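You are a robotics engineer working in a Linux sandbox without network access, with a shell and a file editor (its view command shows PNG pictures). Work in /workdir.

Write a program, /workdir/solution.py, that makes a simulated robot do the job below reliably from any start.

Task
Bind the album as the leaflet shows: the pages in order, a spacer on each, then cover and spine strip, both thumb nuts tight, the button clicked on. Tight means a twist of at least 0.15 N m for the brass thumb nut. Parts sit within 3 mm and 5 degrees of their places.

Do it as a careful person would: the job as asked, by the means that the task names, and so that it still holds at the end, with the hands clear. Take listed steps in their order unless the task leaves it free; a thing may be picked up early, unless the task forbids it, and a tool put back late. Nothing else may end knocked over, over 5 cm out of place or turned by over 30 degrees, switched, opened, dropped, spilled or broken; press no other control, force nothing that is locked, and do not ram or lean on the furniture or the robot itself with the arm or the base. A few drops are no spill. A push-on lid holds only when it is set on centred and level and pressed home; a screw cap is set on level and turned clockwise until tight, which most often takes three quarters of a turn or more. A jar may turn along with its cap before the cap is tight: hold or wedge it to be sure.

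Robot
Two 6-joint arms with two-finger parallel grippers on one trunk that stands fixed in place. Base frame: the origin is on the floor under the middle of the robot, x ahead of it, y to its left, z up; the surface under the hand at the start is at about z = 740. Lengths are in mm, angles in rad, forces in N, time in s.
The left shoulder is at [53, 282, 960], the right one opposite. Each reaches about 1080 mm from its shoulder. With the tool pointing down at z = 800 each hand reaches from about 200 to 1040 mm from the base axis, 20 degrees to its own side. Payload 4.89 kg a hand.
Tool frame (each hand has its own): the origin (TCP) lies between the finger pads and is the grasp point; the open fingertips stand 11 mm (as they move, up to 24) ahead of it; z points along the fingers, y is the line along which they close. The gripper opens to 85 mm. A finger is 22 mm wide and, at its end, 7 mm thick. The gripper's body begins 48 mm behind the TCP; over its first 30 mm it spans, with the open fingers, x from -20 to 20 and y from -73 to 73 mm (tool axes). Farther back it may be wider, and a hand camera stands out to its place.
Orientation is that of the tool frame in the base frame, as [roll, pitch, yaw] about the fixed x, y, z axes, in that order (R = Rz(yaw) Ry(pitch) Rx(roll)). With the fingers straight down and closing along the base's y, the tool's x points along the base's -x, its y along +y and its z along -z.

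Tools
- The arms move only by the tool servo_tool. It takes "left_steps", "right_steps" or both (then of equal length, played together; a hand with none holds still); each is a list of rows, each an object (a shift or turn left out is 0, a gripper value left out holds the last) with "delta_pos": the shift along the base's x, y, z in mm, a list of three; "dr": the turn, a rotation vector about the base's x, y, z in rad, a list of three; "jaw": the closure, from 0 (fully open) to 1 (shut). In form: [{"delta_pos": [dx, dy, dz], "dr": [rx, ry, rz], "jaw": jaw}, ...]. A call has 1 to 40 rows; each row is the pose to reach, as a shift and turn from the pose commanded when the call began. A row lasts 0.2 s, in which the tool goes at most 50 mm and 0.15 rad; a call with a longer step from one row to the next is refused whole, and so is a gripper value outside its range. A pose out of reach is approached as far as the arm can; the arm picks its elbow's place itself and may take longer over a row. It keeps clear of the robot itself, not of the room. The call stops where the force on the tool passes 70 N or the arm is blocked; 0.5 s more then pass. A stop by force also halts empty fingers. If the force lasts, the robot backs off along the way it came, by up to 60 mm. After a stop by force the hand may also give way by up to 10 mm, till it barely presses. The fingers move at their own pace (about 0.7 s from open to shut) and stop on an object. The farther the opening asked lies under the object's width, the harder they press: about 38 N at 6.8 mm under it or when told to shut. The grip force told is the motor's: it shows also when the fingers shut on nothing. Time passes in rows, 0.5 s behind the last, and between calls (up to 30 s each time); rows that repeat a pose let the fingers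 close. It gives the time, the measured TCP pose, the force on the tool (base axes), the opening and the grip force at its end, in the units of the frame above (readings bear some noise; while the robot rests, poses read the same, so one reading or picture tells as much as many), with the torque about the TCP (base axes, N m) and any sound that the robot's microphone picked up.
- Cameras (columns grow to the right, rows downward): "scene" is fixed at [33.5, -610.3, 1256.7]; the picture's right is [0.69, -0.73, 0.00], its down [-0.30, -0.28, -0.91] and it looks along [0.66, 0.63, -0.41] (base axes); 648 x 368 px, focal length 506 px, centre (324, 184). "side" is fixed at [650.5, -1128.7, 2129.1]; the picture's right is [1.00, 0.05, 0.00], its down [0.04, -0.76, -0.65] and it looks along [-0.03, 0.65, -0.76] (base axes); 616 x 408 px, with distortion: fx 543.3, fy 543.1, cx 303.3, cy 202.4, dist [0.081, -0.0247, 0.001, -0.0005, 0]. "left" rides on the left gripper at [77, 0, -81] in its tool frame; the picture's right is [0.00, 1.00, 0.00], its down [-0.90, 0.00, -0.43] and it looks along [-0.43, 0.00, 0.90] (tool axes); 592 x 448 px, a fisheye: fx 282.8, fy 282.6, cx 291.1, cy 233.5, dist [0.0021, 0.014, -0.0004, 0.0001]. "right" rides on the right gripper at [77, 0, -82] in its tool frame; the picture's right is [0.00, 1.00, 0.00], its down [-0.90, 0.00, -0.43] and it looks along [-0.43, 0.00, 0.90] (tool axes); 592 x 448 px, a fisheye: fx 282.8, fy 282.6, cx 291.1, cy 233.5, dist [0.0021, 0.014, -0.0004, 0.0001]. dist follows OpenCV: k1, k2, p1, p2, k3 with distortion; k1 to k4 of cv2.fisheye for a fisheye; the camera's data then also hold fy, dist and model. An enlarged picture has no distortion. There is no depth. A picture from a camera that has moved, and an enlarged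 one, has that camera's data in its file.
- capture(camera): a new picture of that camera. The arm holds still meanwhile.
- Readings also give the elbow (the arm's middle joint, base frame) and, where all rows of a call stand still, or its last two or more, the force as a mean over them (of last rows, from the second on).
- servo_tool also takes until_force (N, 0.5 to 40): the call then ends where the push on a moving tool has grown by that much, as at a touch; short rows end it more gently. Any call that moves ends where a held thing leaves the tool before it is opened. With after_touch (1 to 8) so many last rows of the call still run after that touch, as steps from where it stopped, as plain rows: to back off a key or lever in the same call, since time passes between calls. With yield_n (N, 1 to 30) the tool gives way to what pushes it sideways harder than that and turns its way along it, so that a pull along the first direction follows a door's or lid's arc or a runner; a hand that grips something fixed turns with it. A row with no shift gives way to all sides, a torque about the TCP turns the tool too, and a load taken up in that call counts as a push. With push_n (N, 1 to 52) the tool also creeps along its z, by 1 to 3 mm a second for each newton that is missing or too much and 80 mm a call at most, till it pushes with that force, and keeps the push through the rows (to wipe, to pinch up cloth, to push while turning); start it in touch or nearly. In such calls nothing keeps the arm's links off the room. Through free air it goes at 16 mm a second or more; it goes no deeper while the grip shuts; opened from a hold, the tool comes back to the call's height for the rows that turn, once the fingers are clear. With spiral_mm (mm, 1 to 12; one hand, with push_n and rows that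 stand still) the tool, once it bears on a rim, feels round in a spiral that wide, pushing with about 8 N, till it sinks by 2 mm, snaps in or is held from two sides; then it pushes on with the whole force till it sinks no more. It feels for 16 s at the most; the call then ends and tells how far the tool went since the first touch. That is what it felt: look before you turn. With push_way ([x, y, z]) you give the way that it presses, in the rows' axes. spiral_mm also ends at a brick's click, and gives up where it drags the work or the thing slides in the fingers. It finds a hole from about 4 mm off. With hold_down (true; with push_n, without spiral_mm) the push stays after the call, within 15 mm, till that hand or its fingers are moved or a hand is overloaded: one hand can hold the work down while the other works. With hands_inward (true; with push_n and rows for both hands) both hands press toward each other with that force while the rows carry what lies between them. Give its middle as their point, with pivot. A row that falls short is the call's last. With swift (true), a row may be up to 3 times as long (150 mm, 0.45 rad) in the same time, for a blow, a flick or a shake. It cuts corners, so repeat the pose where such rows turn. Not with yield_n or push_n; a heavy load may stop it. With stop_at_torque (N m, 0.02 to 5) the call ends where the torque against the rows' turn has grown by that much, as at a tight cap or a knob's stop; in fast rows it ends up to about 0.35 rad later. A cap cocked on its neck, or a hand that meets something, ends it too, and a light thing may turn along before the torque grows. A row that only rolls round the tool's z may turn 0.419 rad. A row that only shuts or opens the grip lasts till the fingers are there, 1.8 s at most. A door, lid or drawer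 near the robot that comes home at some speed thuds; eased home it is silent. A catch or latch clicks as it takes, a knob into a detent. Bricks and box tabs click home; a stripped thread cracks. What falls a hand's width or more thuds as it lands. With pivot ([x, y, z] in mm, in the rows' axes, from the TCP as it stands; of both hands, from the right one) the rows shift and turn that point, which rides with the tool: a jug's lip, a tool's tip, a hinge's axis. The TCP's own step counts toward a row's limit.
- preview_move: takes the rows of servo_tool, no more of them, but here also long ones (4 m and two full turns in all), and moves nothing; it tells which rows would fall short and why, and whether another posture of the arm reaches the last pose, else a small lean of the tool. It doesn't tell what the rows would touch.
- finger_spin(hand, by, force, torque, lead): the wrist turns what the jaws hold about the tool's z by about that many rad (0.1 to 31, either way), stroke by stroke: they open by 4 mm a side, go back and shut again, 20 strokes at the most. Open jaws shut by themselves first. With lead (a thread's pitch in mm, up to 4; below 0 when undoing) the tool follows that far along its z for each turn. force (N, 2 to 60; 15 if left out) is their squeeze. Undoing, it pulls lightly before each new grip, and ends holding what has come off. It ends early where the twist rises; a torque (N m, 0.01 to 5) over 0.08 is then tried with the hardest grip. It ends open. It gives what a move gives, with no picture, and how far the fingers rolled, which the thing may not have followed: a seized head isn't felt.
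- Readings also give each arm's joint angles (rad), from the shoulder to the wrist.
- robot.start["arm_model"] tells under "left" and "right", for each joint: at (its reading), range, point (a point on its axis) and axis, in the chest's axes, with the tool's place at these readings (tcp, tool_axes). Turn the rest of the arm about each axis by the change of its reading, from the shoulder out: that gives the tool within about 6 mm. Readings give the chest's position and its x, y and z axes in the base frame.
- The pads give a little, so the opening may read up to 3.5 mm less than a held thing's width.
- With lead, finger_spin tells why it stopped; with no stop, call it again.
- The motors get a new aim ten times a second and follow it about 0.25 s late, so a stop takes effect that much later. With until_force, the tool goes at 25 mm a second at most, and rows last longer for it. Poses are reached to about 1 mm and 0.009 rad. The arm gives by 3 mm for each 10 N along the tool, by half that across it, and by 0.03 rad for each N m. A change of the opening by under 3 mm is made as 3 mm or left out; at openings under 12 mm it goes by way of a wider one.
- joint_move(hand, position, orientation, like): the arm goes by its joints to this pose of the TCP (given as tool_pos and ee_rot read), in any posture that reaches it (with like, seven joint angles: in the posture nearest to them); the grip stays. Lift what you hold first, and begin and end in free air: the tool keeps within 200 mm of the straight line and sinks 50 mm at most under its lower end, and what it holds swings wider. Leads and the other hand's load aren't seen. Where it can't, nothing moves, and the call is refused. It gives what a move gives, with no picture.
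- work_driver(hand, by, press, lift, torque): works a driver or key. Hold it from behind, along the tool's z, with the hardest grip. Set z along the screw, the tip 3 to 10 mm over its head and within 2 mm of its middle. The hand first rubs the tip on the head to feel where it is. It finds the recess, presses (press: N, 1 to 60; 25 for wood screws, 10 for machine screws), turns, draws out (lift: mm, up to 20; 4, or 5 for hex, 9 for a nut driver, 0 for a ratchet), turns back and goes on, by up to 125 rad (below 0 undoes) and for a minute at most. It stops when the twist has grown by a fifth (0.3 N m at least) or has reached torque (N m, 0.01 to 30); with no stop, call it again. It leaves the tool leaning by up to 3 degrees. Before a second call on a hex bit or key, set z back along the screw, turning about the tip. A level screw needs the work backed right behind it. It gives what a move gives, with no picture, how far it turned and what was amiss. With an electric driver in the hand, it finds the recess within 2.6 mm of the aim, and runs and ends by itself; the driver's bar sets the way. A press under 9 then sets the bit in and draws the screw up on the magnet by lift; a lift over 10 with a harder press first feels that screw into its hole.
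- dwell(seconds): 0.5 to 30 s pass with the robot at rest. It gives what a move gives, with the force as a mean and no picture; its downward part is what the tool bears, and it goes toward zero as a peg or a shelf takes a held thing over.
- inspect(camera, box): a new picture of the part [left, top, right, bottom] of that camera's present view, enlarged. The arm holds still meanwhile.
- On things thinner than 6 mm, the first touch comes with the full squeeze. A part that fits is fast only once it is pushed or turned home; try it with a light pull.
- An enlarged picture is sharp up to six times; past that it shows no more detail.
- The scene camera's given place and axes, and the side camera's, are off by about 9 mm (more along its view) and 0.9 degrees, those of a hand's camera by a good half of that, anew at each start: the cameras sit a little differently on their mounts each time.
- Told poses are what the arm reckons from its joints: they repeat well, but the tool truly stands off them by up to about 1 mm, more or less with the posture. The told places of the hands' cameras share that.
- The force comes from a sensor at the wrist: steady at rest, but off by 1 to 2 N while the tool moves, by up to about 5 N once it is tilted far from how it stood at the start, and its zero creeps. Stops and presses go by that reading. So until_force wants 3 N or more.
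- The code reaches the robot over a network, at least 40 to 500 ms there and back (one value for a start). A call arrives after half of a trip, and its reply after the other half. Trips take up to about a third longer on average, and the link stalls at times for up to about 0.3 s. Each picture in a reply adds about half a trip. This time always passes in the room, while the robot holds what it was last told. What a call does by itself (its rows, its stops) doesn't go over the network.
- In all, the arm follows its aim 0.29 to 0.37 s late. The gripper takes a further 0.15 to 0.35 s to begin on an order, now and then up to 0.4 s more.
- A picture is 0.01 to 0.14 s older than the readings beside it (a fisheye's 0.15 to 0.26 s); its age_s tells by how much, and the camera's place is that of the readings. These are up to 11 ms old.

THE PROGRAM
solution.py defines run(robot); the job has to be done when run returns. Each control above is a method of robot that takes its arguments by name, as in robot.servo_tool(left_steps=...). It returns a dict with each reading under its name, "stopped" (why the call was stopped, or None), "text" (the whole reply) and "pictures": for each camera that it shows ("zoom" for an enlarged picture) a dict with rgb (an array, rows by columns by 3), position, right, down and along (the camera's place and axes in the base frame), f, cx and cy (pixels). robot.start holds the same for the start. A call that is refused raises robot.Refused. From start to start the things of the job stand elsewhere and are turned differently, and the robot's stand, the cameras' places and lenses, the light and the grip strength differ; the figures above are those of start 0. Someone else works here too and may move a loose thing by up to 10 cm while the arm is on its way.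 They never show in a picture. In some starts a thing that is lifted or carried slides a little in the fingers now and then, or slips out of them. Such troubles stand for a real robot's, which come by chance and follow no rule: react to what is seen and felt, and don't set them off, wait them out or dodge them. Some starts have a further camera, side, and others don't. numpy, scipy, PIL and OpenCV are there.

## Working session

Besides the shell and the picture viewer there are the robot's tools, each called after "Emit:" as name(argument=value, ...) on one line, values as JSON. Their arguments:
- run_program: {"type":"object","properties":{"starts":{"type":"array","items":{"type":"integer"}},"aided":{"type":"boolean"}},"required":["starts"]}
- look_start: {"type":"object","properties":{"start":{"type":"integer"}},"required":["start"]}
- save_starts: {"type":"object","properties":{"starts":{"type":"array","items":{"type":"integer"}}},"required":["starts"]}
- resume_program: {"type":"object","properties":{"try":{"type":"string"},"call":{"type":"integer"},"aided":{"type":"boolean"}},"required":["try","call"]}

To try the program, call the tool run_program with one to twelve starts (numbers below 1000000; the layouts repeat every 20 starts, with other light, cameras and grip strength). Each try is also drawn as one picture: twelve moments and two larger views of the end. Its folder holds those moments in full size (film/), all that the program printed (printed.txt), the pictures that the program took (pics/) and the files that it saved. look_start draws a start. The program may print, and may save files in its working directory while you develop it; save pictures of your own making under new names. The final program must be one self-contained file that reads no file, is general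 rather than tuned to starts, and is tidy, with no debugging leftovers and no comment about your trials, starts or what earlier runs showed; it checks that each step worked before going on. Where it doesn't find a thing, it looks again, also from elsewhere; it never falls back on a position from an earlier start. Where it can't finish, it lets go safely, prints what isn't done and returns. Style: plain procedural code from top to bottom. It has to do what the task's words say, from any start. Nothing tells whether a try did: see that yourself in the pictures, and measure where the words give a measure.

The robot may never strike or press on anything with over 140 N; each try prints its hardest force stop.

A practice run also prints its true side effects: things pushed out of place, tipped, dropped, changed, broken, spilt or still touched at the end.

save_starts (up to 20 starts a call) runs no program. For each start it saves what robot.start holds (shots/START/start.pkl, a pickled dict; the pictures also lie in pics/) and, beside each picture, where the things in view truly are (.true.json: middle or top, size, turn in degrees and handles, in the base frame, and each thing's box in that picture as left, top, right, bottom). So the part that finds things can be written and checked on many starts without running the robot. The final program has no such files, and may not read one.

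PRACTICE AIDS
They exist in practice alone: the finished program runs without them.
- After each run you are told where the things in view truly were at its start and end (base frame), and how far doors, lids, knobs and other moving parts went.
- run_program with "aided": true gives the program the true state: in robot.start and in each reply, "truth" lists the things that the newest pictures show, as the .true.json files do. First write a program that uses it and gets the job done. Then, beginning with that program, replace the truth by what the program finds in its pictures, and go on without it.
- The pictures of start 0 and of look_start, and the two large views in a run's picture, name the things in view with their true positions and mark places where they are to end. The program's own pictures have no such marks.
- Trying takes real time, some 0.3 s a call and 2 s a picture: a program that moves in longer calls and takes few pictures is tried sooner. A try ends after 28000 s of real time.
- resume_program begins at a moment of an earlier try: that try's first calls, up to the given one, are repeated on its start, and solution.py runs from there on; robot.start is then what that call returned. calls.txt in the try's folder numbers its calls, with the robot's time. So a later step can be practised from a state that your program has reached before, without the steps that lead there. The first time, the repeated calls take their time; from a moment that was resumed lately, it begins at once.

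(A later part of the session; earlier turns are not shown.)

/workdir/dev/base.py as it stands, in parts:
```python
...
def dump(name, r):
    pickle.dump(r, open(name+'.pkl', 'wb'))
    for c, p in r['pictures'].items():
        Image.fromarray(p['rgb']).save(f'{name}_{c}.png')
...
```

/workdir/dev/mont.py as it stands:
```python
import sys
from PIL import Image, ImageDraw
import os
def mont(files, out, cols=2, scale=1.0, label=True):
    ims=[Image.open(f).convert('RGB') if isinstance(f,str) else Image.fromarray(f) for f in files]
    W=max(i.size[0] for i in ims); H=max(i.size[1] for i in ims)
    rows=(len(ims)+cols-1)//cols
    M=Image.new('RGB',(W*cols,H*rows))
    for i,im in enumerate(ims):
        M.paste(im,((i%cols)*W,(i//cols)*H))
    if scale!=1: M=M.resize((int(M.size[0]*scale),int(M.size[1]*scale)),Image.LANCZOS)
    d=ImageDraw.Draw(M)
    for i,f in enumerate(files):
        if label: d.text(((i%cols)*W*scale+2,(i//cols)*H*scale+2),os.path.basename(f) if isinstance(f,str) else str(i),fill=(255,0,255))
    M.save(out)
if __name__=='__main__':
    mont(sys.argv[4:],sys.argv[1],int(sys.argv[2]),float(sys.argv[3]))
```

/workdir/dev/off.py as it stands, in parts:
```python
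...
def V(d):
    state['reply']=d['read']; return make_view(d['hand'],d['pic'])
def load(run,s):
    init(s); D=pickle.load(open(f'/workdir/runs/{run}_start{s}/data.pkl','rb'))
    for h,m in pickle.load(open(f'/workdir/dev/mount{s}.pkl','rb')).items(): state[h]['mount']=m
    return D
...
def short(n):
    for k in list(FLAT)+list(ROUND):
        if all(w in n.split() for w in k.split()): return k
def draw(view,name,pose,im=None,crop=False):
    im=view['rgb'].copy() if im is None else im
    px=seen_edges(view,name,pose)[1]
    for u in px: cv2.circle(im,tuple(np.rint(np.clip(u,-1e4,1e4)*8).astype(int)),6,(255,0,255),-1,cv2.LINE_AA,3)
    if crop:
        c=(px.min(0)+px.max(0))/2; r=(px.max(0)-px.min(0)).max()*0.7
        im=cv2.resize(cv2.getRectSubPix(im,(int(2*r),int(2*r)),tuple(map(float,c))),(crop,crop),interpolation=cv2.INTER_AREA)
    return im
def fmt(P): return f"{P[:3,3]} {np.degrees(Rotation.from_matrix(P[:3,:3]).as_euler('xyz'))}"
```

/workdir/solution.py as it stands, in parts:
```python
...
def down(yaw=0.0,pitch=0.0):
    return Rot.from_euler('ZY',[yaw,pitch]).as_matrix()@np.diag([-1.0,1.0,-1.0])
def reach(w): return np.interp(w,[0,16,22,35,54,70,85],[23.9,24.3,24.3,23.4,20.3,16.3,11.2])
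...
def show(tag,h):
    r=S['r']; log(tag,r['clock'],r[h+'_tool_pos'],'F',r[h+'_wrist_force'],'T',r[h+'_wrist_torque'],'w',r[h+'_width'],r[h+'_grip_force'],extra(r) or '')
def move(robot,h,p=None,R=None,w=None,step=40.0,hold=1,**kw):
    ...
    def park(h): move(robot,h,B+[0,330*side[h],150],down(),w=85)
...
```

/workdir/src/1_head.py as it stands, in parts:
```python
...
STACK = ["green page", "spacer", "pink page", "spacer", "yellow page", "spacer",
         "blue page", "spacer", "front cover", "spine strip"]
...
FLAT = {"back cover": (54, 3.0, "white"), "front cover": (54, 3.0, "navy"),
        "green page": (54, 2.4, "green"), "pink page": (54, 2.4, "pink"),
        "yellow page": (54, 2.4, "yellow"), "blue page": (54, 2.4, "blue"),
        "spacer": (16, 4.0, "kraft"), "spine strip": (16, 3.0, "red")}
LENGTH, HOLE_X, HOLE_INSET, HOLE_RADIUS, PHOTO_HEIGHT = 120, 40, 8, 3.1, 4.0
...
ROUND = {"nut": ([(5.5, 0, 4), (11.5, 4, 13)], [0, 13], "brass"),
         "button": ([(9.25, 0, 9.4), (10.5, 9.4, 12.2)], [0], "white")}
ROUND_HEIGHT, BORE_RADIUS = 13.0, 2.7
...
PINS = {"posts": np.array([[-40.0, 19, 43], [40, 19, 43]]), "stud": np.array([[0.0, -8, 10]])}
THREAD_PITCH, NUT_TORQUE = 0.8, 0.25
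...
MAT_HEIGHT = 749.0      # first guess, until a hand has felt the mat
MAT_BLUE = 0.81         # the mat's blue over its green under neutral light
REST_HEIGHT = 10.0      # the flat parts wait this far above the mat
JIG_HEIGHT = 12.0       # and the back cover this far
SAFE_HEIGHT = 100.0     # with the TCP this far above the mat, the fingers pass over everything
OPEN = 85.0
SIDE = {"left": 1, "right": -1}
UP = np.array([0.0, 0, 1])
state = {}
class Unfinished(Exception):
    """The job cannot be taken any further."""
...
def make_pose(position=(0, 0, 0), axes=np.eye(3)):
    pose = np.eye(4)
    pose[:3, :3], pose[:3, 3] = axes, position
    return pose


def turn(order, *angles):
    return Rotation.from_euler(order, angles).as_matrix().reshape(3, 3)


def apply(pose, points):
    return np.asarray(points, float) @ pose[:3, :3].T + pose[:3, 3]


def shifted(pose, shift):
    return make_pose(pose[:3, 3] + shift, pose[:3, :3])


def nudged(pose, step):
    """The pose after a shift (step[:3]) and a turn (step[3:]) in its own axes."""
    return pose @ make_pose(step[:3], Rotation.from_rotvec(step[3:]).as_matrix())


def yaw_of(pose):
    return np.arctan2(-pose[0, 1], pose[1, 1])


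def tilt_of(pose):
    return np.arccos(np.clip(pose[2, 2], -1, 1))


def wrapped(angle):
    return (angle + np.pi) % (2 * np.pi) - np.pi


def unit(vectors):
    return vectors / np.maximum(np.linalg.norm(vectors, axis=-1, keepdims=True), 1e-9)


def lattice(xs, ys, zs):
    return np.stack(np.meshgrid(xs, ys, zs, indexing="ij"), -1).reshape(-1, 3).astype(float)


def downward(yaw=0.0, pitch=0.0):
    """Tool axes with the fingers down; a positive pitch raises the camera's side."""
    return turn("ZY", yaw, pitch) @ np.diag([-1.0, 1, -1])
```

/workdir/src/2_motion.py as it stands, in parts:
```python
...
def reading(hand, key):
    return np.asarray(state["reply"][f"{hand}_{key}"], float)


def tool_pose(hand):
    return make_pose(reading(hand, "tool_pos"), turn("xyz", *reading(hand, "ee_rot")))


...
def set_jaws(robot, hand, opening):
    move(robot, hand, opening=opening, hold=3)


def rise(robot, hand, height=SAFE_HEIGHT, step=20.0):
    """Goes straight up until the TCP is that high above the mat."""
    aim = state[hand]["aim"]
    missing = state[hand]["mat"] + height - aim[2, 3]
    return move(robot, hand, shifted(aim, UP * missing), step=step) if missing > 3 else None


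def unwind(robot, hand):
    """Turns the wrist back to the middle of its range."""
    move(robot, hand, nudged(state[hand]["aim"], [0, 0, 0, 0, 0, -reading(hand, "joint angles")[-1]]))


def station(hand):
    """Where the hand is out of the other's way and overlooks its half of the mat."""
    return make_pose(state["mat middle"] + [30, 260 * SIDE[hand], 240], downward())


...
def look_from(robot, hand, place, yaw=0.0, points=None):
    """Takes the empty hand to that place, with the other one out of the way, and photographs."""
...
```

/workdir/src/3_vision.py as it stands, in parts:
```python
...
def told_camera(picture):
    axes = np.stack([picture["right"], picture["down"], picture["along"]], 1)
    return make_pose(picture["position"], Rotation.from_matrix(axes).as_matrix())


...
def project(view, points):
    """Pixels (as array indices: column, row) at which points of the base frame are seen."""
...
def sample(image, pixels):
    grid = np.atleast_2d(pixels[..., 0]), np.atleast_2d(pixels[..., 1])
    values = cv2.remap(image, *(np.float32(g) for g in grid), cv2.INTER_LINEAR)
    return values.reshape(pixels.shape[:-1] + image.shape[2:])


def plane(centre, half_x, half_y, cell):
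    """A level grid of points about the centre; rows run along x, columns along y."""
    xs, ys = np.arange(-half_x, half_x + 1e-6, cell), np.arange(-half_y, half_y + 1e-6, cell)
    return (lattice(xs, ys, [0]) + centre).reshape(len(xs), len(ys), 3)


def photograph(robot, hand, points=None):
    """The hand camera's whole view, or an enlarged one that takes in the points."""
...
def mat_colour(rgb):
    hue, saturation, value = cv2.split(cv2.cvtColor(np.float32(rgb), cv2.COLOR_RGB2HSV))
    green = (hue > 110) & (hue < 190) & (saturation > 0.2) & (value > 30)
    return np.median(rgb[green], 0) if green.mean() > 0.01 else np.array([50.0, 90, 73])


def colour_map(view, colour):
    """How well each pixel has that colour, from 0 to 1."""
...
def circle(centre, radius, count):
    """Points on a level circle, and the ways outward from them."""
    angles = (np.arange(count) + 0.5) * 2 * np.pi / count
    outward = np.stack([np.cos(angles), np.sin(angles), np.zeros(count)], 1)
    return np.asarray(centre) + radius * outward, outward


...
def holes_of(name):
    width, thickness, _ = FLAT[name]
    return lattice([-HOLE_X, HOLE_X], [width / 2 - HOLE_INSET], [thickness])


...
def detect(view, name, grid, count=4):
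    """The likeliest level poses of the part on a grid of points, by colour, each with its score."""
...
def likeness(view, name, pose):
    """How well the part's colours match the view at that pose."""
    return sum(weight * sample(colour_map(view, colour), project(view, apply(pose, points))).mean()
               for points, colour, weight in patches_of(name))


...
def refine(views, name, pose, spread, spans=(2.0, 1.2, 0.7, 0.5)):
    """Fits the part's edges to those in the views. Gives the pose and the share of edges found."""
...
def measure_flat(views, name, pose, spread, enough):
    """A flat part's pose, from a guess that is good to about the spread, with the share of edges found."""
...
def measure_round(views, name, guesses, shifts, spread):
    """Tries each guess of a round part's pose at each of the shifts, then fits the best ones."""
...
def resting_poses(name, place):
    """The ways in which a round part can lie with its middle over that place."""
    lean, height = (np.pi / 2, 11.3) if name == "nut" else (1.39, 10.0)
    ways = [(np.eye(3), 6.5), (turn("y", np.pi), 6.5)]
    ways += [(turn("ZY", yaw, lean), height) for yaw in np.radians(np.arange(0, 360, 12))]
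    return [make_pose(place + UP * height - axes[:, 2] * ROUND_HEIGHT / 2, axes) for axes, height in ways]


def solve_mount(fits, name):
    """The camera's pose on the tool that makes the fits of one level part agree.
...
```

View /tmp/a.png

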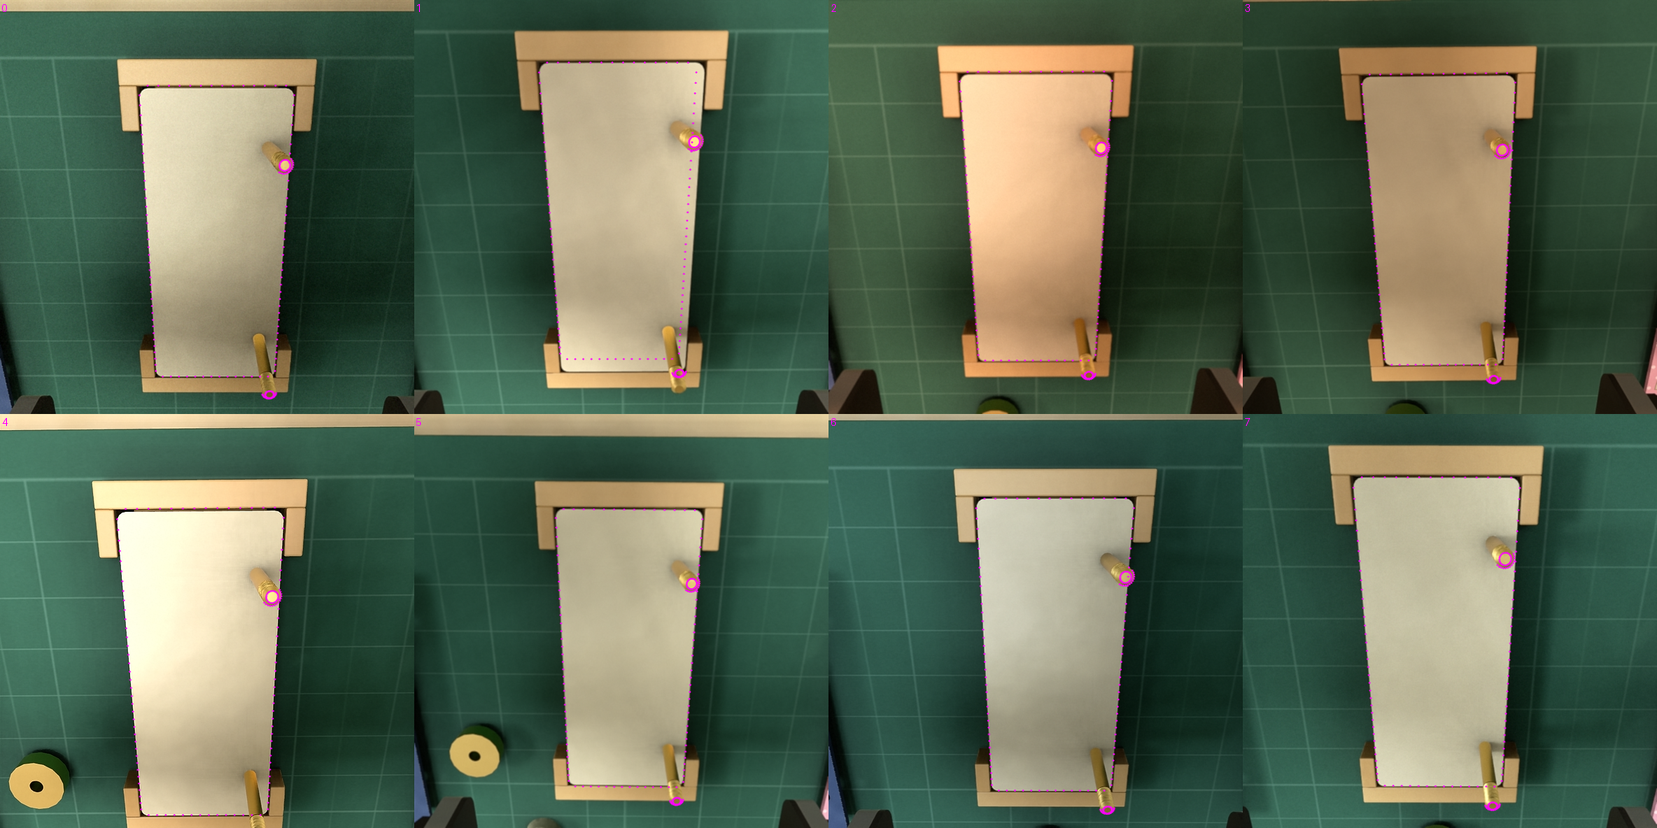

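```bash
cd /workdir; cat > src/4_finding.py <<'E'


# ---------------------------------------------------------------- looking for the parts

def find_mat(views):
    """Notes the mat's middle and its far edge. Tells whether the mat was seen."""
    grid = plane([650, 0, MAT_HEIGHT], 400, 700, 4)
    green = np.max([sample(colour_map(view, "mat"), project(view, grid)) for view in views], 0) > 0.5
    count, labels, sizes, _ = cv2.connectedComponentsWithStats(cv2.medianBlur(np.uint8(green), 5))
    areas = sizes[1:, cv2.CC_STAT_AREA]
    if count < 2 or areas.max() < 4000:
        return False
    low, high = np.percentile(grid[labels == 1 + areas.argmax()], [0.3, 99.7], 0)
    state["mat middle"], state["mat end"] = (low + high) / 2, high[0]
    return True


def over_mat(hand, place, height=0.0):
    return np.array([place[0], place[1], state[hand]["mat"] + height])


def free_place(view, near, radius):
    """The point of the mat nearest to the given one that has bare mat all round it."""
    grid = plane(over_mat(view["hand"], near), 160, 160, 2)
    bare = cv2.medianBlur(np.uint8(sample(colour_map(view, "mat"), project(view, grid)) > 0.4), 3)
    room = cv2.distanceTransform(np.pad(bare, 1), cv2.DIST_L2, 5)[1:-1, 1:-1] * 2
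    cost = np.linalg.norm((grid - near)[..., :2], axis=2) + 20 * np.maximum(radius - room, 0)
    return grid.reshape(-1, 3)[cost.argmin()]


def corners(name, pose, margin):
    """Points that a picture must take in to show the part with that margin."""
    if name in ROUND:
        return pose[:3, 3] + lattice([-12 - margin, 12 + margin], [-12 - margin, 12 + margin], [0, 15])
    half_x, half_y = LENGTH / 2 + margin, FLAT[name][0] / 2 + margin
    return apply(pose, lattice([-half_x, half_x], [-half_y, half_y], [0]))


def is_bound_nut(view, pose):
    eye = view["camera"][:3, 3]
    sight = unit(apply(pose, UP * 10) - eye)
    return any(np.linalg.norm(np.cross(nut + UP * 10 - eye, sight)) < 14 for nut in state["bound nuts"])


def sightings(view, name, heights):
    """Rough poses of loose parts of that kind at these heights in a whole view, each with its score."""
    hand = view["hand"]
    span, below = view["camera"][2, 3] - state[hand]["mat"], view["tool"][:3, 3] - [20, 0, 0]
    return [(score, pose) for height in heights
            for score, pose in detect(view, name, plane(over_mat(hand, below, height), 0.7 * span, span, 2))
            if not is_bound_nut(view, pose)]


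def recognise(view, name, place):
    """The pose of the part that lies about that place in a close view, or None."""
    hand, best, least = view["hand"], None, 0.6 if name in FLAT else 0.45
    heights = (REST_HEIGHT, 0, 18, 26, -8, 36, 46, -16, 56) if name in FLAT else (0, 12, 44, -9)
    first = place[2] - state[hand]["mat"]
    for height in [first] + [height for height in heights if abs(height - first) > 3]:
        for _, rough in detect(view, name, plane(over_mat(hand, place, height), 110, 110, 1.5), 3):
            if np.linalg.norm((rough[:3, 3] - place)[:2]) > 40 or is_bound_nut(view, rough):
                continue
            if name in FLAT:
                pose, support = measure_flat([view], name, rough, [3, 3, 5, 0.08, 0.08, 0.05], 0.85)
                rivals = [other for other in FLAT if FLAT[other][0] == FLAT[name][0]]
                alike = max(rivals, key=lambda other: likeness(view, other, pose)) == name
                alike = alike and likeness(view, name, pose) > 0.5
            else:
                shifts = lattice(np.arange(-6, 6.1, 0.6), np.arange(-6, 6.1, 0.6), [0])
                pose, support = measure_round([view], name, resting_poses(name, rough[:3, 3]), shifts,
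                                              [1, 1, 1, 0.05, 0.05, 0.05])
                alike = likeness(view, name, rough) > 0.55
            if alike and support > least:
                best, least = pose, support
            if least > 0.85:
                return best
    return best


def locate(robot, name, lost_at):
    """Finds a loose part, first of all near where one was lost. Gives a close view and its pose."""
    middle = state["mat middle"]
    rounds = [[station(hand)[:3, 3] for hand in SIDE]] * 2 + [[middle + [0, 0, 170]]]
    rounds += [[middle + [x, y, 170]] for y in (-170, -380, 170, 380) for x in (-110, 60)]
    if lost_at is not None:
        rounds.insert(0, [np.array([min(lost_at[0] + 30, middle[0] + 100), lost_at[1], middle[2] + 150])])
    for places in rounds:
        heights = [REST_HEIGHT, 0, 25, 45] if name in FLAT else [0, 44]
        found = [each for place in places for each in sightings(look_from(robot, hand_for(place), place), name,
                                                                heights[:1] if len(places) > 1 else heights)]
        tried = []
        for score, guess in sorted(found, key=lambda each: -each[0] + (
                0 if lost_at is None else np.linalg.norm((each[1][:3, 3] - lost_at)[:2]) / 500)):
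            place = guess[:3, 3]
            if score < 0.45 or len(tried) == 3 or any(np.linalg.norm((place - other)[:2]) < 20 for other in tried):
                continue
            tried.append(place)
            hand, yaw = hand_for(place), np.clip(yaw_of(guess), -1.6, 1.6)
            if state["album seen by"] != hand:
                look_at_album(robot, hand)
            lookout = over_mat(hand, place + turn("z", yaw) @ [10, 0, 0], SAFE_HEIGHT)
            view = look_from(robot, hand, lookout + UP * max(0, place[2] - middle[2] - 15), yaw,
                             corners(name, guess, 22 if name in FLAT else 34))
            pose = recognise(view, name, place)
            if pose is not None:
                return view, pose
    raise Unfinished(f"no loose {name} is to be found")


def hand_for(place):
    return "left" if place[1] > state["mat middle"][1] + 10 else "right"


def measure_pins(view, name, guesses, reach_mm):
    """The pose of the cover that carries the posts or the stud, or None if they don't show."""
    steps = np.arange(-reach_mm, reach_mm + 0.1, 0.3)
    spread = [2, 2, 0.7, 1e-3, 1e-3, 0.02] if name == "posts" else [2, 2, 0.01, 1e-3, 1e-3, 1e-3]
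    pose, support = measure_round([view], name, guesses, lattice(steps, steps, [0]), spread)
    return make_pose(pose[:3, 3], turn("z", yaw_of(pose))) if support > 0.65 else None


def look_at_album(robot, hand):
    """Photographs the album and notes where this hand sees its posts: it has play in its jig."""
    album = state[hand]["album"]
    points = np.vstack([corners("back cover", shifted(album, UP * height), 6) for height in (0, 36)])
    view = look_from(robot, hand, album[:3, 3] + [30, 10, 100], 0, points)
    pose = measure_pins(view, "posts", [album], 3)
    if pose is not None:
        state[hand]["album"] = make_pose([*pose[:2, 3], album[2, 3]], pose[:3, :3])
    state["album seen by"] = hand
    return view


# ---------------------------------------------------------------- getting ready

def calibrate_camera(robot, hand, name, guess):
    """Finds how the camera sits on the hand, from views of a waiting part and a touch on the mat."""
    arm, fits, place = state[hand], [], guess[:3, 3]
    for x, y, z, yaw in [(10, 0, 0, 0), (10, 0, 0, 1.3), (10, 0, 0, -1.3),
                         (10, -60, 0, 0), (10, 60, 0, 0), (70, 0, 50, 0)]:
        view = look_from(robot, hand, over_mat(hand, place + [x, y, 0], SAFE_HEIGHT + z), yaw,
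                         corners(name, guess, 30))
        guess = recognise(view, name, guess[:3, 3])
        if guess is None:
            return False
        fits.append((view, guess))
    mount, height, misfit = solve_mount(fits, name)
    if misfit > 0.5:
        return False
    arm["mount"] = shifted(mount, UP * (height - REST_HEIGHT - arm["mat"]))

    spot = free_place(photograph(robot, hand), (place + state["mat middle"]) / 2, 30)
    if min(np.linalg.norm(spot - place), 30) < 30:
        return False
    fingers = make_pose(spot + UP * reach(0), downward())
    move(robot, hand, shifted(fingers, UP * 75), 0)
    move(robot, hand, shifted(fingers, UP * 20), step=25)
    touched = move(robot, hand, shifted(fingers, UP * -20), step=2, until_force=4)
    arm["mat"] = reading(hand, "tool_pos")[2] - reach(0)
    arm["mount"] = shifted(mount, UP * (height - REST_HEIGHT - arm["mat"]))
    rise(robot, hand)
    return bool(touched)


def find_album(robot, hand):
    """Finds the back cover in its jig, and its posts. Tells whether it did."""
    view = look_from(robot, hand, state["mat middle"] + [0, 20 * SIDE[hand], 170])
    for _, guess in sightings(view, "back cover", [JIG_HEIGHT])[:2]:
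        place = guess[:3, 3]
        view = look_from(robot, hand, place + [30, 10, 100], 0, corners("back cover", guess, 25))
        for _, rough in detect(view, "back cover", plane(place, 110, 110, 1.5), 1):
            pose, _ = measure_flat([view], "back cover", rough, [3, 3, 0.1, 1e-3, 1e-3, 0.05], 0.85)
            pose = measure_pins(view, "posts", [pose, nudged(pose, [0, 0, 0, 0, 0, np.pi])], 4)
            if pose is not None:
                state[hand]["album"], state["album seen by"] = pose, hand
                return True
    return False


def get_ready(robot):
    """Finds the mat, and for each hand the camera's place, the mat's height and the album."""
    for hand in SIDE:
        picture = robot.start["pictures"].get(hand) or robot.capture(camera=hand)["pictures"][hand]
        mount = np.linalg.inv(tool_pose(hand)) @ told_camera(picture)
        _, green, blue = mat_colour(picture["rgb"])
        warmth = MAT_BLUE * green / blue
        state[hand].update({"told mount": mount, "mount": mount, "lens": picture,
                            "balance": np.float32([1 / warmth, 1, warmth])})
    for x in (700, 500, 850, None):
        if find_mat([photograph(robot, hand) for hand in SIDE]):
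            break
        if x is None:
            raise Unfinished("the mat is not to be found")
        for hand in SIDE:
            move(robot, hand, make_pose([x, 250 * SIDE[hand], MAT_HEIGHT + 330], downward()), OPEN, hold=2)

    for hand in ("right", "left"):
        for attempt in range(4):
            view = look_from(robot, hand, station(hand)[:3, 3])
            found = [(score - abs(pose[1, 3] - state["mat middle"][1] - 100 * SIDE[hand]) / 600, name, pose)
                     for name in STACK if FLAT[name][0] > 20
                     for score, pose in sightings(view, name, [REST_HEIGHT])[:1]]
            found.sort(key=lambda each: -each[0])
            if found and calibrate_camera(robot, hand, *found[attempt // 2 % len(found)][1:]):
                if find_album(robot, hand):
                    break
        else:
            raise Unfinished(f"the {hand} hand's camera cannot make out the parts")
E
python3 - <<'E'
s=open('/workdir/src/4_finding.py').read()
s=s.replace('''    if min(np.linalg.norm(spot - place), 30) < 30:
        return False
''','')
open('/workdir/src/4_finding.py','w').write(s)
E
cat > src/5_steps.py <<'E'


# ---------------------------------------------------------------- holding

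def width_of(name):
    return FLAT[name][0] if name in FLAT else 2 * ROUND[name][0][-1][0]


def holding(hand, name):
    return -SQUEEZE + 1.2 < reading(hand, "width") - width_of(name) < 2.5


def release(robot, hand):
    set_jaws(robot, hand, reading(hand, "width") + 10)
    state[hand]["taken at"] = None


def grip(robot, hand, name, pose, grasp, spare):
    """Grips the part that lies at that pose. Tells whether the fingers hold it.

    They may meet the ground up to spare mm short of the grasp, and then close just above it.
    """
    width, back = width_of(name), -grasp[:3, 2]
    opening = width + 11
    approach = shifted(grasp, back * 24)
    move(robot, hand, make_pose([*approach[:2, 3], state[hand]["aim"][2, 3]], grasp[:3, :3]), opening)
    if move(robot, hand, approach, step=25, hold=2):
        return False
    view = photograph(robot, hand, corners(name, pose, 8))
    if refine([view], name, pose, [1.5, 1.5, 1.5, 0.03, 0.03, 0.03])[1] < 0.4:
        return False
    if move(robot, hand, grasp, step=3, until_force=4):
        if (tool_pose(hand) - grasp)[:3, 3] @ back > spare:
            return False
        move(robot, hand, shifted(state[hand]["aim"], back * (reach(width) - reach(opening))))
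    state[hand]["taken at"] = state[hand]["aim"]
    set_jaws(robot, hand, width - SQUEEZE)
    lifted = shifted(state[hand]["aim"], UP * 8)
    if holding(hand, name) and not move(robot, hand, lifted, step=5, until_force=12) and holding(hand, name):
        return True
    release(robot, hand)
    return False


def carry(robot, hand, name, target):
    """Takes the held part to the target, over the posts. Tells whether it is still held there."""
    aim, step = state[hand]["aim"], 25 if name in FLAT else 16
    if np.linalg.norm((target - aim)[:2, 3]) > 10:
        height = max(target[2, 3], state[hand]["mat"] + CARRY_HEIGHT + reach(width_of(name)))
        for way in (aim, target):
            if move(robot, hand, make_pose([*way[:2, 3], height], way[:3, :3]), step=step) or not holding(hand, name):
                return False
    return not move(robot, hand, target, step=step, hold=2) and holding(hand, name)


def let_go(robot, hand):
    """Frees the hand: what it still holds goes back to where it was taken."""
    origin = state[hand]["taken at"]
    if origin is not None and reading(hand, "grip_force") > 8:
        rise(robot, hand)
        move(robot, hand, make_pose(over_mat(hand, origin[:3, 3], SAFE_HEIGHT), origin[:3, :3]), step=25)
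        move(robot, hand, origin, step=4, until_force=4)
    if origin is not None:
        release(robot, hand)
    rise(robot, hand)


def squared(name, held):
    """A pose in the tool's frame, turned about the part's holes or middle to lie square to the pads."""
    anchor = holes_of(name).mean(0) if name in FLAT else UP * ROUND_HEIGHT / 2
    along = held[:3, 0] if name in FLAT else unit(np.cross([0, 1, 0], held[:3, 2]))
    up = unit(np.cross(along, [0, 1, 0]))
    axes = np.stack([along, np.cross(up, along), up], 1)
    return make_pose(apply(held, anchor) - axes @ anchor, axes)


def measure_held(robot, hand, name, held):
    """The part's pose in the tool's frame as the camera sees it now; the old one if it can't be made out."""
    view = photograph(robot, hand, corners(name, tool_pose(hand) @ held, 10))
    guess = view["tool"] @ held
    if name in FLAT:
        # Board gives in the grip, and is then only as wide as the opening.
        narrowed = np.diag([1, min(1, reading(hand, "width") / width_of(name)), 1, 1])
        pose, support = measure_flat([view], name, guess @ narrowed, [4, 1, 3, 0.03, 0.08, 0.02], 0.8)
        pose = pose @ np.linalg.inv(narrowed)
    else:
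        steps = np.arange(-6, 6.1, 0.6)
        shifts = lattice(steps, [-0.5, 0, 0.5], steps) @ view["tool"][:3, :3].T
        guesses = [nudged(guess, [0, 0, 0, 0, pitch, 0]) for pitch in (0, -0.15, 0.15, -0.3, 0.3)]
        pose, support = measure_round([view], name, guesses, shifts, [1, 1, 1, 0.02, 0.05, 0.01])
    return squared(name, np.linalg.inv(view["tool"]) @ pose) if support > 0.6 else held


# ---------------------------------------------------------------- pages, spacers, cover and strip

def seat_of(hand, layer):
    """Where the stack's part of that number belongs."""
    level = sum(FLAT[name][1] for name in ["back cover"] + STACK[:layer])
    return nudged(state[hand]["album"], [0, (FLAT["back cover"][0] - FLAT[STACK[layer]][0]) / 2, level, 0, 0, 0])


def is_seated(name, pose, seat):
    """Tells whether a flat part at that pose has both holes down on their posts."""
    gaps = np.abs(apply(pose, holes_of(name))[:, None] - apply(seat, holes_of(name)))
    return (gaps < [2.5, 2.5, 4.5]).all(2).any(1).all()


def take_flat(robot, hand, name, pose):
    """Grips a flat part by its long edges. Gives its pose in the tool's frame, or None."""
    width, thickness, _ = FLAT[name]
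    if tilt_of(pose) < 0.06:
        pose = make_pose(pose[:3, 3], turn("z", yaw_of(pose)))
    along = state["misgrips"] % 3 * 22 % 66 - (66 if state["misgrips"] % 3 == 2 else 0)
    grasp = pose @ make_pose([along, 0, reach(width) - GRIP_DEPTH], downward())
    if grip(robot, hand, name, pose, grasp, GRIP_DEPTH + thickness):
        state["misgrips"] = 0
        return squared(name, np.linalg.inv(state[hand]["taken at"]) @ pose)
    state["misgrips"] += 1
    return None


def thread(robot, hand, layer, held):
    """Brings the held part's holes down over the posts and lets it go there. Tells whether it did."""
    name, seat = STACK[layer], seat_of(hand, layer)
    tips = state[hand]["album"][2, 3] + PINS["posts"][0, 2]
    floor = seat[2, 3] + (PHOTO_HEIGHT if name == "spacer" else 0)
    for miss in [(0, 0), (0, 0), (0.6, 0), (-0.6, 0), (0, 0.6), (0, -0.6)]:
        on_tips = make_pose([*(seat[:2, 3] + miss), tips], seat[:3, :3])
        if not carry(robot, hand, name, shifted(on_tips, UP * 14) @ np.linalg.inv(held)):
            return False
        held = measure_held(robot, hand, name, held)
        entry = on_tips @ np.linalg.inv(held)
        depth = min(tips - seat[2, 3], entry[2, 3] - reach(width_of(name)) - floor) - 1.5
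        move(robot, hand, shifted(entry, UP * 4), step=6)
        move(robot, hand, shifted(entry, UP * -depth), step=2.5, until_force=4)
        if not holding(hand, name):
            return False
        held = measure_held(robot, hand, name, held)
        if apply(tool_pose(hand) @ held, holes_of(name) * [1, 1, 0])[:, 2].max() < tips - 2.5:
            release(robot, hand)
            return True
    return False


def stack_part(robot, layer):
    """Puts the stack's part of that number on the posts and sees that it has come down on them."""
    name, lost_at = STACK[layer], None
    state["misgrips"] = 0
    for _ in range(TRIES):
        view, pose = locate(robot, name, lost_at)
        hand = view["hand"]
        if is_seated(name, pose, seat_of(hand, layer)):
            return
        held = take_flat(robot, hand, name, pose)
        threaded = held is not None and thread(robot, hand, layer, held)
        lost_at = reading(hand, "tool_pos")
        let_go(robot, hand)
        state["album seen by"] = None
        if threaded:
            view = look_at_album(robot, hand)
            seat = seat_of(hand, layer)
            pose, support = measure_flat([view], name, seat, [1.5, 1.5, 2, 0.02, 0.02, 0.02], 0.7)
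            if support > 0.55 and is_seated(name, pose, seat):
                return
    raise Unfinished(f"the {name} does not go onto the posts")


# ---------------------------------------------------------------- nuts and button

def obstacles(view, pose):
    """Points that the hand has to keep clear of when it takes the round part at that pose."""
    hand = view["hand"]
    middle = over_mat(hand, apply(pose, UP * ROUND_HEIGHT / 2))
    grid = plane(middle + UP * 12, 46, 46, 2)
    taken = cv2.medianBlur(np.uint8(sample(1 - colour_map(view, "mat"), project(view, grid)) > 0.7), 3)
    low = grid[(taken > 0) & (np.linalg.norm((grid - middle)[..., :2], axis=2) > 16)]
    stack = lattice(np.arange(-60, 61, 6), np.arange(-27, 28, 6), [0, 12, 24, 35])
    posts = [circle(tip + UP * height, 12, 12)[0] for tip in PINS["posts"] for height in (-3, 6)]
    # The leaflet leans back from beyond the mat's far edge.
    leaflet = lattice([state["mat end"] + 15], middle[1] + np.arange(-120, 121, 8), np.arange(0, 250, 8))
    leaflet += leaflet[:, 2:] * [0.55, 0, 0] + UP * middle[2]
    return np.vstack([low, low - UP * 7, apply(state[hand]["album"], np.vstack([stack, *posts])), leaflet])


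def clearance(grasp, opening, points):
    """The least gap between the points and the hand: pads, knuckles, linkage, body, camera."""
    half = opening / 2
    boxes = np.array([[(-11, half - 7, 0), (11, half + 7.5, 38)], [(-11, half, 17), (11, half + 14, 38)],
                      [(-20, -1, 38), (20, half + 31, 94)], [(-42, -1, 94), (42, 42, 250)],
                      [(42, -1, 83), (100, 22, 128)]])
    x, y, z = apply(np.linalg.inv(grasp), points).T
    local = np.stack([x, np.abs(y), reach(opening) - z], 1)[:, None]
    return np.maximum(boxes[:, 0] - local, local - boxes[:, 1]).max(2).min()


def take_round(robot, view, name, pose):
    """Grips a round part across its rim where there is room. Gives its pose in the tool's frame, or None.

    One that doesn't stand upright is taken, if possible, so that it can be tipped over toward upright.
    """
    hand, tilt, axis = view["hand"], tilt_of(pose), pose[:3, 2]
    yaws = np.radians(np.arange(-90, 91, 15))
    if tilt < 0.35:
        ways = [(yaw, 0, 4, abs(yaw)) for yaw in yaws]
    elif tilt > 2.6:
        ways = [(yaw, pitch, 2, abs(yaw) + 4 * (pitch == 0)) for yaw in yaws for pitch in (LEAN_BACK, 0)]
    else:
        yaw = np.arctan2(-axis[1], -axis[0])
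        ways = [(yaw, LEAN_BACK, 3, 0), (yaw, 0, 5, 1), (wrapped(yaw + np.pi), 0, 5, 4)]
        ways = [way for way in ways if abs(way[0]) < 2.5]
    middle, points = apply(pose, UP * ROUND_HEIGHT / 2), obstacles(view, pose)
    grasps = [(nudged(make_pose(middle, downward(yaw, pitch)), [0, 0, depth - reach(width_of(name)), 0, 0, 0]), cost)
              for yaw, pitch, depth, cost in ways]
    grasp, _ = max(grasps, key=lambda each: 2 * min(clearance(each[0], width_of(name) + 11, points), 4) - each[1])
    if grip(robot, hand, name, pose, grasp, 4):
        return squared(name, np.linalg.inv(state[hand]["taken at"]) @ pose)
    return None


def tip_over(robot, hand, name, held, spot):
    """Sets the held part down on that spot, turned as far toward upright as the hand can lean."""
    lean = np.arctan2(held[0, 2], -held[2, 2])
    yaw = -SIDE[hand] * np.pi / 2
    if -2.8 < lean < -0.9:
        axes = downward(-yaw)
    else:
        axes = downward(yaw, np.clip(lean if lean > -2.8 else np.pi, LEAN_BACK, LEAN_OVER))
    target = make_pose(spot + UP * 5 - axes @ apply(held, UP * ROUND_HEIGHT / 2), axes)
    if carry(robot, hand, name, make_pose(target[:3, 3] + UP * 60, state[hand]["aim"][:3, :3])):
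        unwind(robot, hand)
        if carry(robot, hand, name, shifted(target, UP * 60)) and carry(robot, hand, name, shifted(target, UP * 16)):
            move(robot, hand, target, step=1.5, until_force=4)
            release(robot, hand)


def fetch_round(robot, name, lost_at):
    """Picks up a nut or the button, after standing it upright if need be. Gives the hand and the pose in it."""
    for _ in range(TRIES):
        view, pose = locate(robot, name, lost_at)
        hand, upright = view["hand"], tilt_of(pose) < 0.35
        if not upright:
            aside = state[hand]["album"][:3, 3] + [0, 300 * SIDE[hand], 0]
            spot = free_place(look_from(robot, hand, station(hand)[:3, 3]), aside, 50)
            move(robot, hand, view["tool"])
        held = take_round(robot, view, name, pose)
        if held is not None and upright:
            return hand, held
        if held is not None:
            tip_over(robot, hand, name, held, spot)
        lost_at = reading(hand, "tool_pos")
        let_go(robot, hand)
        unwind(robot, hand)
    raise Unfinished(f"the {name} cannot be picked up")


def set_on(robot, hand, name, held, tip, yaw):
    """Lowers the held part until its bore is over the pin's tip. Gives its pose in the tool's frame, or None."""
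    on_tip = make_pose(tip, turn("z", yaw))
    for _ in range(3):
        if not carry(robot, hand, name, shifted(on_tip, UP * 12) @ np.linalg.inv(held)):
            break
        held = measure_held(robot, hand, name, held)
        entry = on_tip @ np.linalg.inv(held)
        move(robot, hand, shifted(entry, UP * 3), step=6)
        move(robot, hand, shifted(entry, UP * -7), step=1.5, until_force=4)
        if holding(hand, name) and reading(hand, "tool_pos")[2] > entry[2, 3] - 2:
            move(robot, hand, hold=4, push_n=8, spiral_mm=3)
        if holding(hand, name) and reading(hand, "tool_pos")[2] < entry[2, 3] - 2:
            return held
    return None


def nut_seat(hand, post):
    return apply(state[hand]["album"], [*PINS["posts"][post, :2], sum(FLAT[n][1] for n in ["back cover"] + STACK)])


def height_on_pin(robot, hand, name, seat):
    """How far above its seat the nut or button stands on its pin, or None if it isn't there."""
    view = photograph(robot, hand, corners(name, make_pose(seat + UP * 3), 10))
    shifts = lattice([-0.6, 0, 0.6], [-0.6, 0, 0.6], np.arange(-2, 10, 0.5))
    pose, support = measure_round([view], name, [make_pose(seat)], shifts, [0.2, 0.2, 2, 0.01, 0.01, 0.01])
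    return pose[2, 3] - seat[2] if support > 0.55 else None


def tighten(robot, hand, post, height):
    """Screws down the nut that stands that high above its seat. Tells whether it ends tight and down."""
    seat = nut_seat(hand, post)
    for _ in range(8):
        place = seat + UP * (max(height, 0) + 3 + reach(width_of("nut")))
        move(robot, hand, make_pose(place, downward(yaw_of(state[hand]["aim"]))), step=4, until_force=6)
        state["reply"] = robot.finger_spin(hand=hand, by=31, force=15, torque=NUT_TORQUE, lead=THREAD_PITCH)
        state[hand]["aim"] = tool_pose(hand)
        tight = "torque asked for" in (state["reply"]["stopped"] or "")
        height = height_on_pin(robot, hand, "nut", seat)
        if height is None or tight and height < 2:
            return height is not None
        if tight:
            state["reply"] = robot.finger_spin(hand=hand, by=-3, force=30, torque=1, lead=-THREAD_PITCH)
            state[hand]["aim"] = tool_pose(hand)
            set_jaws(robot, hand, width_of("nut") + 10)
    return False


def fit_nut(robot, post):
    """Puts a thumb nut on the post of that number and tightens it."""
    lost_at = None
    for _ in range(TRIES):
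        hand, held = fetch_round(robot, "nut", lost_at)
        held = set_on(robot, hand, "nut", held, apply(state[hand]["album"], PINS["posts"][post]), 0)
        done = False
        if held is not None:
            height = (tool_pose(hand) @ held)[2, 3] - nut_seat(hand, post)[2]
            release(robot, hand)
            done = tighten(robot, hand, post, height)
        lost_at = reading(hand, "tool_pos")
        let_go(robot, hand)
        unwind(robot, hand)
        state["album seen by"] = None
        if done:
            state["bound nuts"].append(nut_seat(hand, post))
            return
    raise Unfinished("a thumb nut does not go onto its post")


def find_stud(robot):
    """The stud's tip in the back cover's frame: the front cover has play on the posts."""
    for hand in ("right", "left"):
        view = look_at_album(robot, hand)
        cover = measure_pins(view, "stud", [seat_of(hand, STACK.index("front cover"))], 2.5)
        if cover is not None:
            return apply(np.linalg.inv(state[hand]["album"]) @ cover, PINS["stud"][0])
    raise Unfinished("the stud is not to be found")


def press_home(robot, hand):
    """Pushes along the fingers, harder and harder. Tells whether that ended in a click."""
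    for force in (12, 25, 38, 50):
        move(robot, hand, hold=5, push_n=force)
        if "click" in state["reply"]["text"]:
            return True
    return False


def fit_button(robot):
    """Sets the button on the stud and presses it until it clicks."""
    stud, lost_at = find_stud(robot), None
    for _ in range(TRIES):
        hand, held = fetch_round(robot, "button", lost_at)
        tip = apply(state[hand]["album"], stud)
        seat = tip - UP * (PINS["stud"][0, 2] - FLAT["front cover"][1])
        # With the pads along the spine, the fingers keep clear of the strip.
        yaw = wrapped(2 * yaw_of(state[hand]["album"])) / 2 - SIDE[hand] * np.pi / 2
        clicked = False
        if set_on(robot, hand, "button", held, tip, yaw) is not None:
            clicked = press_home(robot, hand)
            release(robot, hand)
            height_on_pin(robot, hand, "button", seat)
        lost_at = reading(hand, "tool_pos")
        let_go(robot, hand)
        if clicked:
            return
    raise Unfinished("the button does not click on")


# ---------------------------------------------------------------- the job

def run(robot):
    state.update({"reply": robot.start, "bound nuts": []})
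    for hand in SIDE:
        state[hand] = {"aim": tool_pose(hand), "mat": MAT_HEIGHT, "taken at": None}
    to_do = STACK + ["first thumb nut", "second thumb nut", "button"]
    try:
        get_ready(robot)
        for layer in range(len(STACK)):
            stack_part(robot, layer)
            to_do.pop(0)
        for post in range(2):
            fit_nut(robot, post)
            to_do.pop(0)
        fit_button(robot)
        print("The album is bound.")
    except (Unfinished, robot.Refused) as trouble:
        print(f"Stopped: {trouble}. Not done: {', '.join(to_do)}.")
    for hand in SIDE:
        let_go(robot, hand)
        if "mat middle" in state:
            park(robot, hand)
E
python3 - <<'E'
s=open('/workdir/src/5_steps.py').read()
s=s.replace('''state["misgrips"] % 3 * 22 % 66 - (66 if state["misgrips"] % 3 == 2 else 0)''','''(0, 0, 22, -22)[state["misgrips"] % 4]''')
open('/workdir/src/5_steps.py','w').write(s)
s=open('/workdir/src/1_head.py').read()
s=s.replace('''OPEN = 85.0
''','''CARRY_HEIGHT = 66.0     # of the fingertips above the mat, with a part between them
GRIP_DEPTH = 5.0        # of the fingertips under a flat part
OPEN, SQUEEZE = 85.0, 6.0
LEAN_BACK, LEAN_OVER = -0.42, 1.05      # how far the hand can pitch with its fingertips at the mat
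TRIES = 8
''')
open('/workdir/src/1_head.py','w').write(s)
E
cat > dev/debug.py <<'E'


# ================================================================ DEBUG WRAPPER (development only)
import pickle as _pk, time as _time, traceback as _tb
np.set_printoptions(precision=1, suppress=True, linewidth=250)
_L, _V, _D = [], [], {'calls': 0, 'depth': 0, 'truth': [], 'states': {}}
def log(*a): _L.append('%4d %6.1f ' % (_D['calls'], state.get('reply', {}).get('clock', 0)) + ' ' * _D['depth'] + ' '.join(str(x) for x in a))
def _f(x):
    if isinstance(x, np.ndarray) and x.shape == (4, 4):
        return '<%s %s>' % (np.array2string(x[:3, 3], precision=2), np.degrees(Rotation.from_matrix(x[:3, :3]).as_euler('xyz')))
    if isinstance(x, np.ndarray): return str(x) if x.size < 5 else '.'
    if isinstance(x, dict): return 'v%s' % x.get('n')
    if isinstance(x, (list, tuple)): return '(' + ','.join(_f(y) for y in x[:3]) + ')'
    if isinstance(x, (float, np.floating)): return '%.2f' % x
    return '' if isinstance(x, _Robot) else str(x)
def _wrap(name, nargs=9, enter=False):
    fn = globals()[name]
    def wrapper(*a, **k):
        head = name + ' ' + ' '.join(_f(x) for x in a[:nargs])
        if enter:
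            log('>>', head)
            if _D['depth'] == 0: _D['states'][_D['calls']] = _pk.dumps(_slim())
        _D['depth'] += 1
        try: r = fn(*a, **k)
        finally: _D['depth'] -= 1
        if r is not None or not enter: log(' '.join((head + ' = ' + _f(r)).split()))
        return r
    globals()[name] = wrapper
def _slim():
    return {k: (dict(v, lens={a: (b if a != 'rgb' else np.zeros(b.shape[:2] + (0,))) for a, b in v.get('lens', {}).items()}) if k in SIDE else v) for k, v in state.items() if k != 'reply'}
class _Robot:
    def __init__(s, r): s._r = r; s.start = r.start; s.Refused = r.Refused
    def __getattr__(s, n):
        def call(**k):
            r = getattr(s._r, n)(**k); _D['calls'] += 1
            if n in ('capture', 'inspect'): _D['truth'] = r.get('truth', [])
            elif n != 'preview_move':
                h = k.get('hand') or ('left' if 'left_steps' in k else 'right')
                t = r['text'].split('\n'); i = [j for j, l in enumerate(t) if l.startswith('chest axes')]
                ex = [l[:110] for l in t[:i[0]] if 'heard' in l] + [l[:110 if 'changed by as' not in l else 30] for l in t[i[0] + 1:]]
                if ex or r['stopped'] or 'push_n' in k or _D.get('all'):
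                    log('  *', n, h, {a: b for a, b in k.items() if 'steps' not in a and a != 'hand'}, r[h + '_tool_pos'], 'F', r[h + '_wrist_force'], 'w', r[h + '_width'], r[h + '_grip_force'], ex)
            return r
        return call
_make_view = make_view
def make_view(hand, picture):
    v = _make_view(hand, picture); v['n'] = len(_V)
    _V.append(dict({k: x for k, x in v.items() if k != 'rgb'}, png=cv2.imencode('.png', v['rgb'])[1], truth=_D['truth'], width=float(reading(hand, 'width'))))
    return v
def _true(name, place):
    T = [t for t in _D['truth'] if all(w in t['name'].split() for w in name.split())]
    if T:
        t = min(T, key=lambda t: np.linalg.norm(np.array(t['centre']) - place)); log('    truth', name, t['centre'][:2], t['foot_top_z'][0], 'yaw', t['yaw'], 'tilt', t['tilt'])
for _n, _a in [('measure_flat', 2), ('measure_round', 2), ('recognise', 3), ('solve_mount', 0), ('free_place', 1), ('measure_held', 3), ('grip', 3), ('thread', 3), ('set_on', 3), ('height_on_pin', 3), ('tighten', 4), ('find_stud', 0), ('press_home', 0), ('calibrate_camera', 3), ('find_album', 2), ('tip_over', 5)]: _wrap(_n, _a)
for _n in ('get_ready', 'stack_part', 'fit_nut', 'fit_button'): _wrap(_n, enter=True)
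_sightings = sightings
def sightings(view, name, heights):
    r = _sightings(view, name, heights); log('sightings', _f(view), name, ' '.join('%.2f@%d,%d,%d' % (s, *p[:3, 3]) for s, p in sorted(r, key=lambda e: -e[0])[:5])); return r
_locate = locate
def locate(robot, name, lost_at):
    if lost_at is not None: log('!! RETRY', name, lost_at)
    r = _locate(robot, name, lost_at); _true(name, r[1][:3, 3]); return r
_run = run
def run(robot):
    t = _time.time()
    try: _run(_Robot(robot))
    except BaseException: log(_tb.format_exc()); raise
    finally:
        log('END real %.0f s, cpu %.0f s' % (_time.time() - t, _time.process_time()))
        print(_L[-1], '; retries:', [l.split('RETRY')[1][:12] for l in _L if 'RETRY' in l])
        open('log.txt', 'w').write('\n'.join(_L) + '\n')
        _pk.dump({'views': _V, 'state': _slim(), 'states': _D['states']}, open('views.pkl', 'wb'))
E
cat > dev/build.sh <<'E'
#!/bin/bash
# build.sh [extra files...]: the program plus development add-ons
cd /workdir; cat src/*.py "$@" > solution.py; python3 -m py_compile solution.py && python3 -m pyflakes solution.py 2>/dev/null; rm -rf __pycache__; wc -l solution.py
E
chmod +x dev/build.sh; dev/build.sh dev/debug.py; df -h /workdir | tail -1; du -sh runs
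cat > /tmp/t6.py <<'E'
exec(open('/workdir/dev/off.py').read())
D=load('007',9); state['bound nuts']=[]
for d in D[:2]:
    v=V(d)
    for n in list(FLAT)+list(ROUND):
        t0=time.time(); r=sightings(v,n,[10 if n in FLAT else 0]); print(d['hand'],n,' '.join('%.2f@%d,%d'%(s,*p[:2,3]) for s,p in r),round(time.time()-t0,1))
for i in (8,18,20,21,32):
    d=D[i]; v=V(d); n=short(d['tag']); t0=time.time()
    print(n,fmt(recognise(v,n,over_mat(d['hand'],v['tool'][:3,3]-[20,0,0],10 if n in FLAT else 0))),round(time.time()-t0,1))
D=load('005',0); v=V(D[43])
print(measure_round([v],'stud',[make_pose([603,-30,790.2])],lattice(np.arange(-2,2,.3),np.arange(-2,2,.3),[0]),[2,2,.01,1e-3,1e-3,1e-3]))
E
python3 /tmp/t6.py
```

```text
1178 solution.py
/dev/vda        252G  1.8G   80G   3% /
360M	runs
left back cover 0.84@549,-29 0.72@571,94 0.69@549,-45 0.64@551,-13 0.8
left front cover 0.44@571,194 0.43@575,-111 0.7
left green page 0.74@679,294 0.45@679,332 0.41@703,140 0.40@717,264 0.7
left pink page 0.84@577,96 0.47@575,80 0.45@573,126 0.38@611,112 0.7
left yellow page 0.74@707,144 0.39@711,180 0.39@685,292 0.37@595,-35 0.7
left blue page 0.92@575,194 0.49@577,232 0.39@565,178 0.38@643,194 0.7
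left spacer 0.64@775,-77 0.63@775,-9 0.62@461,288 0.61@461,190 0.2
left spine strip  0.2
left nut 0.88@653,-51 0.78@611,0 0.78@747,-109 0.77@493,2 0.0
left button 0.77@523,112 0.73@629,74 0.72@629,112 0.67@623,178 0.0
right back cover 0.90@553,-24 0.75@553,-40 0.67@553,-8 0.60@803,-254 0.7
right front cover 0.85@577,-154 0.48@579,-170 0.45@589,-188 0.45@573,-130 0.7
right green page 0.38@601,-26 0.7
right pink page  0.7
right yellow page 0.40@597,-30 0.36@451,-340 0.7
right blue page 0.66@579,-154 0.44@579,-116 0.39@575,-134 0.38@579,-170 0.7
right spacer 0.89@683,-280 0.89@681,-326 0.87@681,-374 0.75@711,-232 0.2
right spine strip 0.93@577,-228 0.42@645,-228 0.37@509,-228 0.2
right nut 0.97@657,-48 0.96@753,-112 0.88@735,-280 0.88@631,-278 0.0
right button 1.00@671,-192 0.71@539,-160 0.70@861,-308 0.69@755,-626 0.0
pink page [577.05  95.02 761.17] [ 0.65  0.55 -0.11] 0.4
front cover [ 577.31 -154.71  760.48] [ 0.35  0.07 -0.5 ] 0.4
spacer [ 710.26 -232.53  761.48] [ 0.77  1.   -0.49] 0.2
button [ 670.32 -191.67  749.54] [0.08 1.13 0.  ] 0.2
nut [ 750.61 -113.43  749.54] [ 0.01 -0.27 -0.  ] 0.2
(array([[  1.  ,  -0.  ,   0.  , 601.26],
       [  0.  ,   1.  ,  -0.  , -29.05],
       [ -0.  ,   0.  ,   1.  , 790.2 ],
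       [  0.  ,   0.  ,   0.  ,   1.  ]]), np.float64(0.21755206764486612))
```

```bash
cd /workdir; cat > /tmp/t6.py <<'E'
exec(open('/workdir/dev/off.py').read())
D=load('005',0); ims=[]
for i,c in ((38,[628,-155,759]),(40,[603,-29,790])):
    v=V(D[i]); P,s=refine([v],'front cover',make_pose(c),[3,3,3,.03,.03,.03])
    Q,s=measure_round([v],'stud',[P],lattice(np.arange(-8,8,.3),np.arange(-8,8,.3),[0]),[2,2,.01,1e-3,1e-3,1e-3])
    print(apply(np.linalg.inv(P)@Q,PINS['stud']),s); ims.append(draw(v,'stud',Q,crop=300))
v=V(D[43]); u=project(v,apply(Q,PINS['stud']))[0]; ims.append(draw(v,'stud',Q,crop=300))
ims.append(cv2.resize(D[39]['pic']['rgb'][320:380,225:285],(300,300),interpolation=cv2.INTER_CUBIC))
mont(ims,'/tmp/a.png',4)
E
python3 /tmp/t6.py
```

```text
[[-4.95 -8.05  9.99]] 0.7777777777777778
[[-5.01 -7.97  9.98]] 0.714974062304034
```

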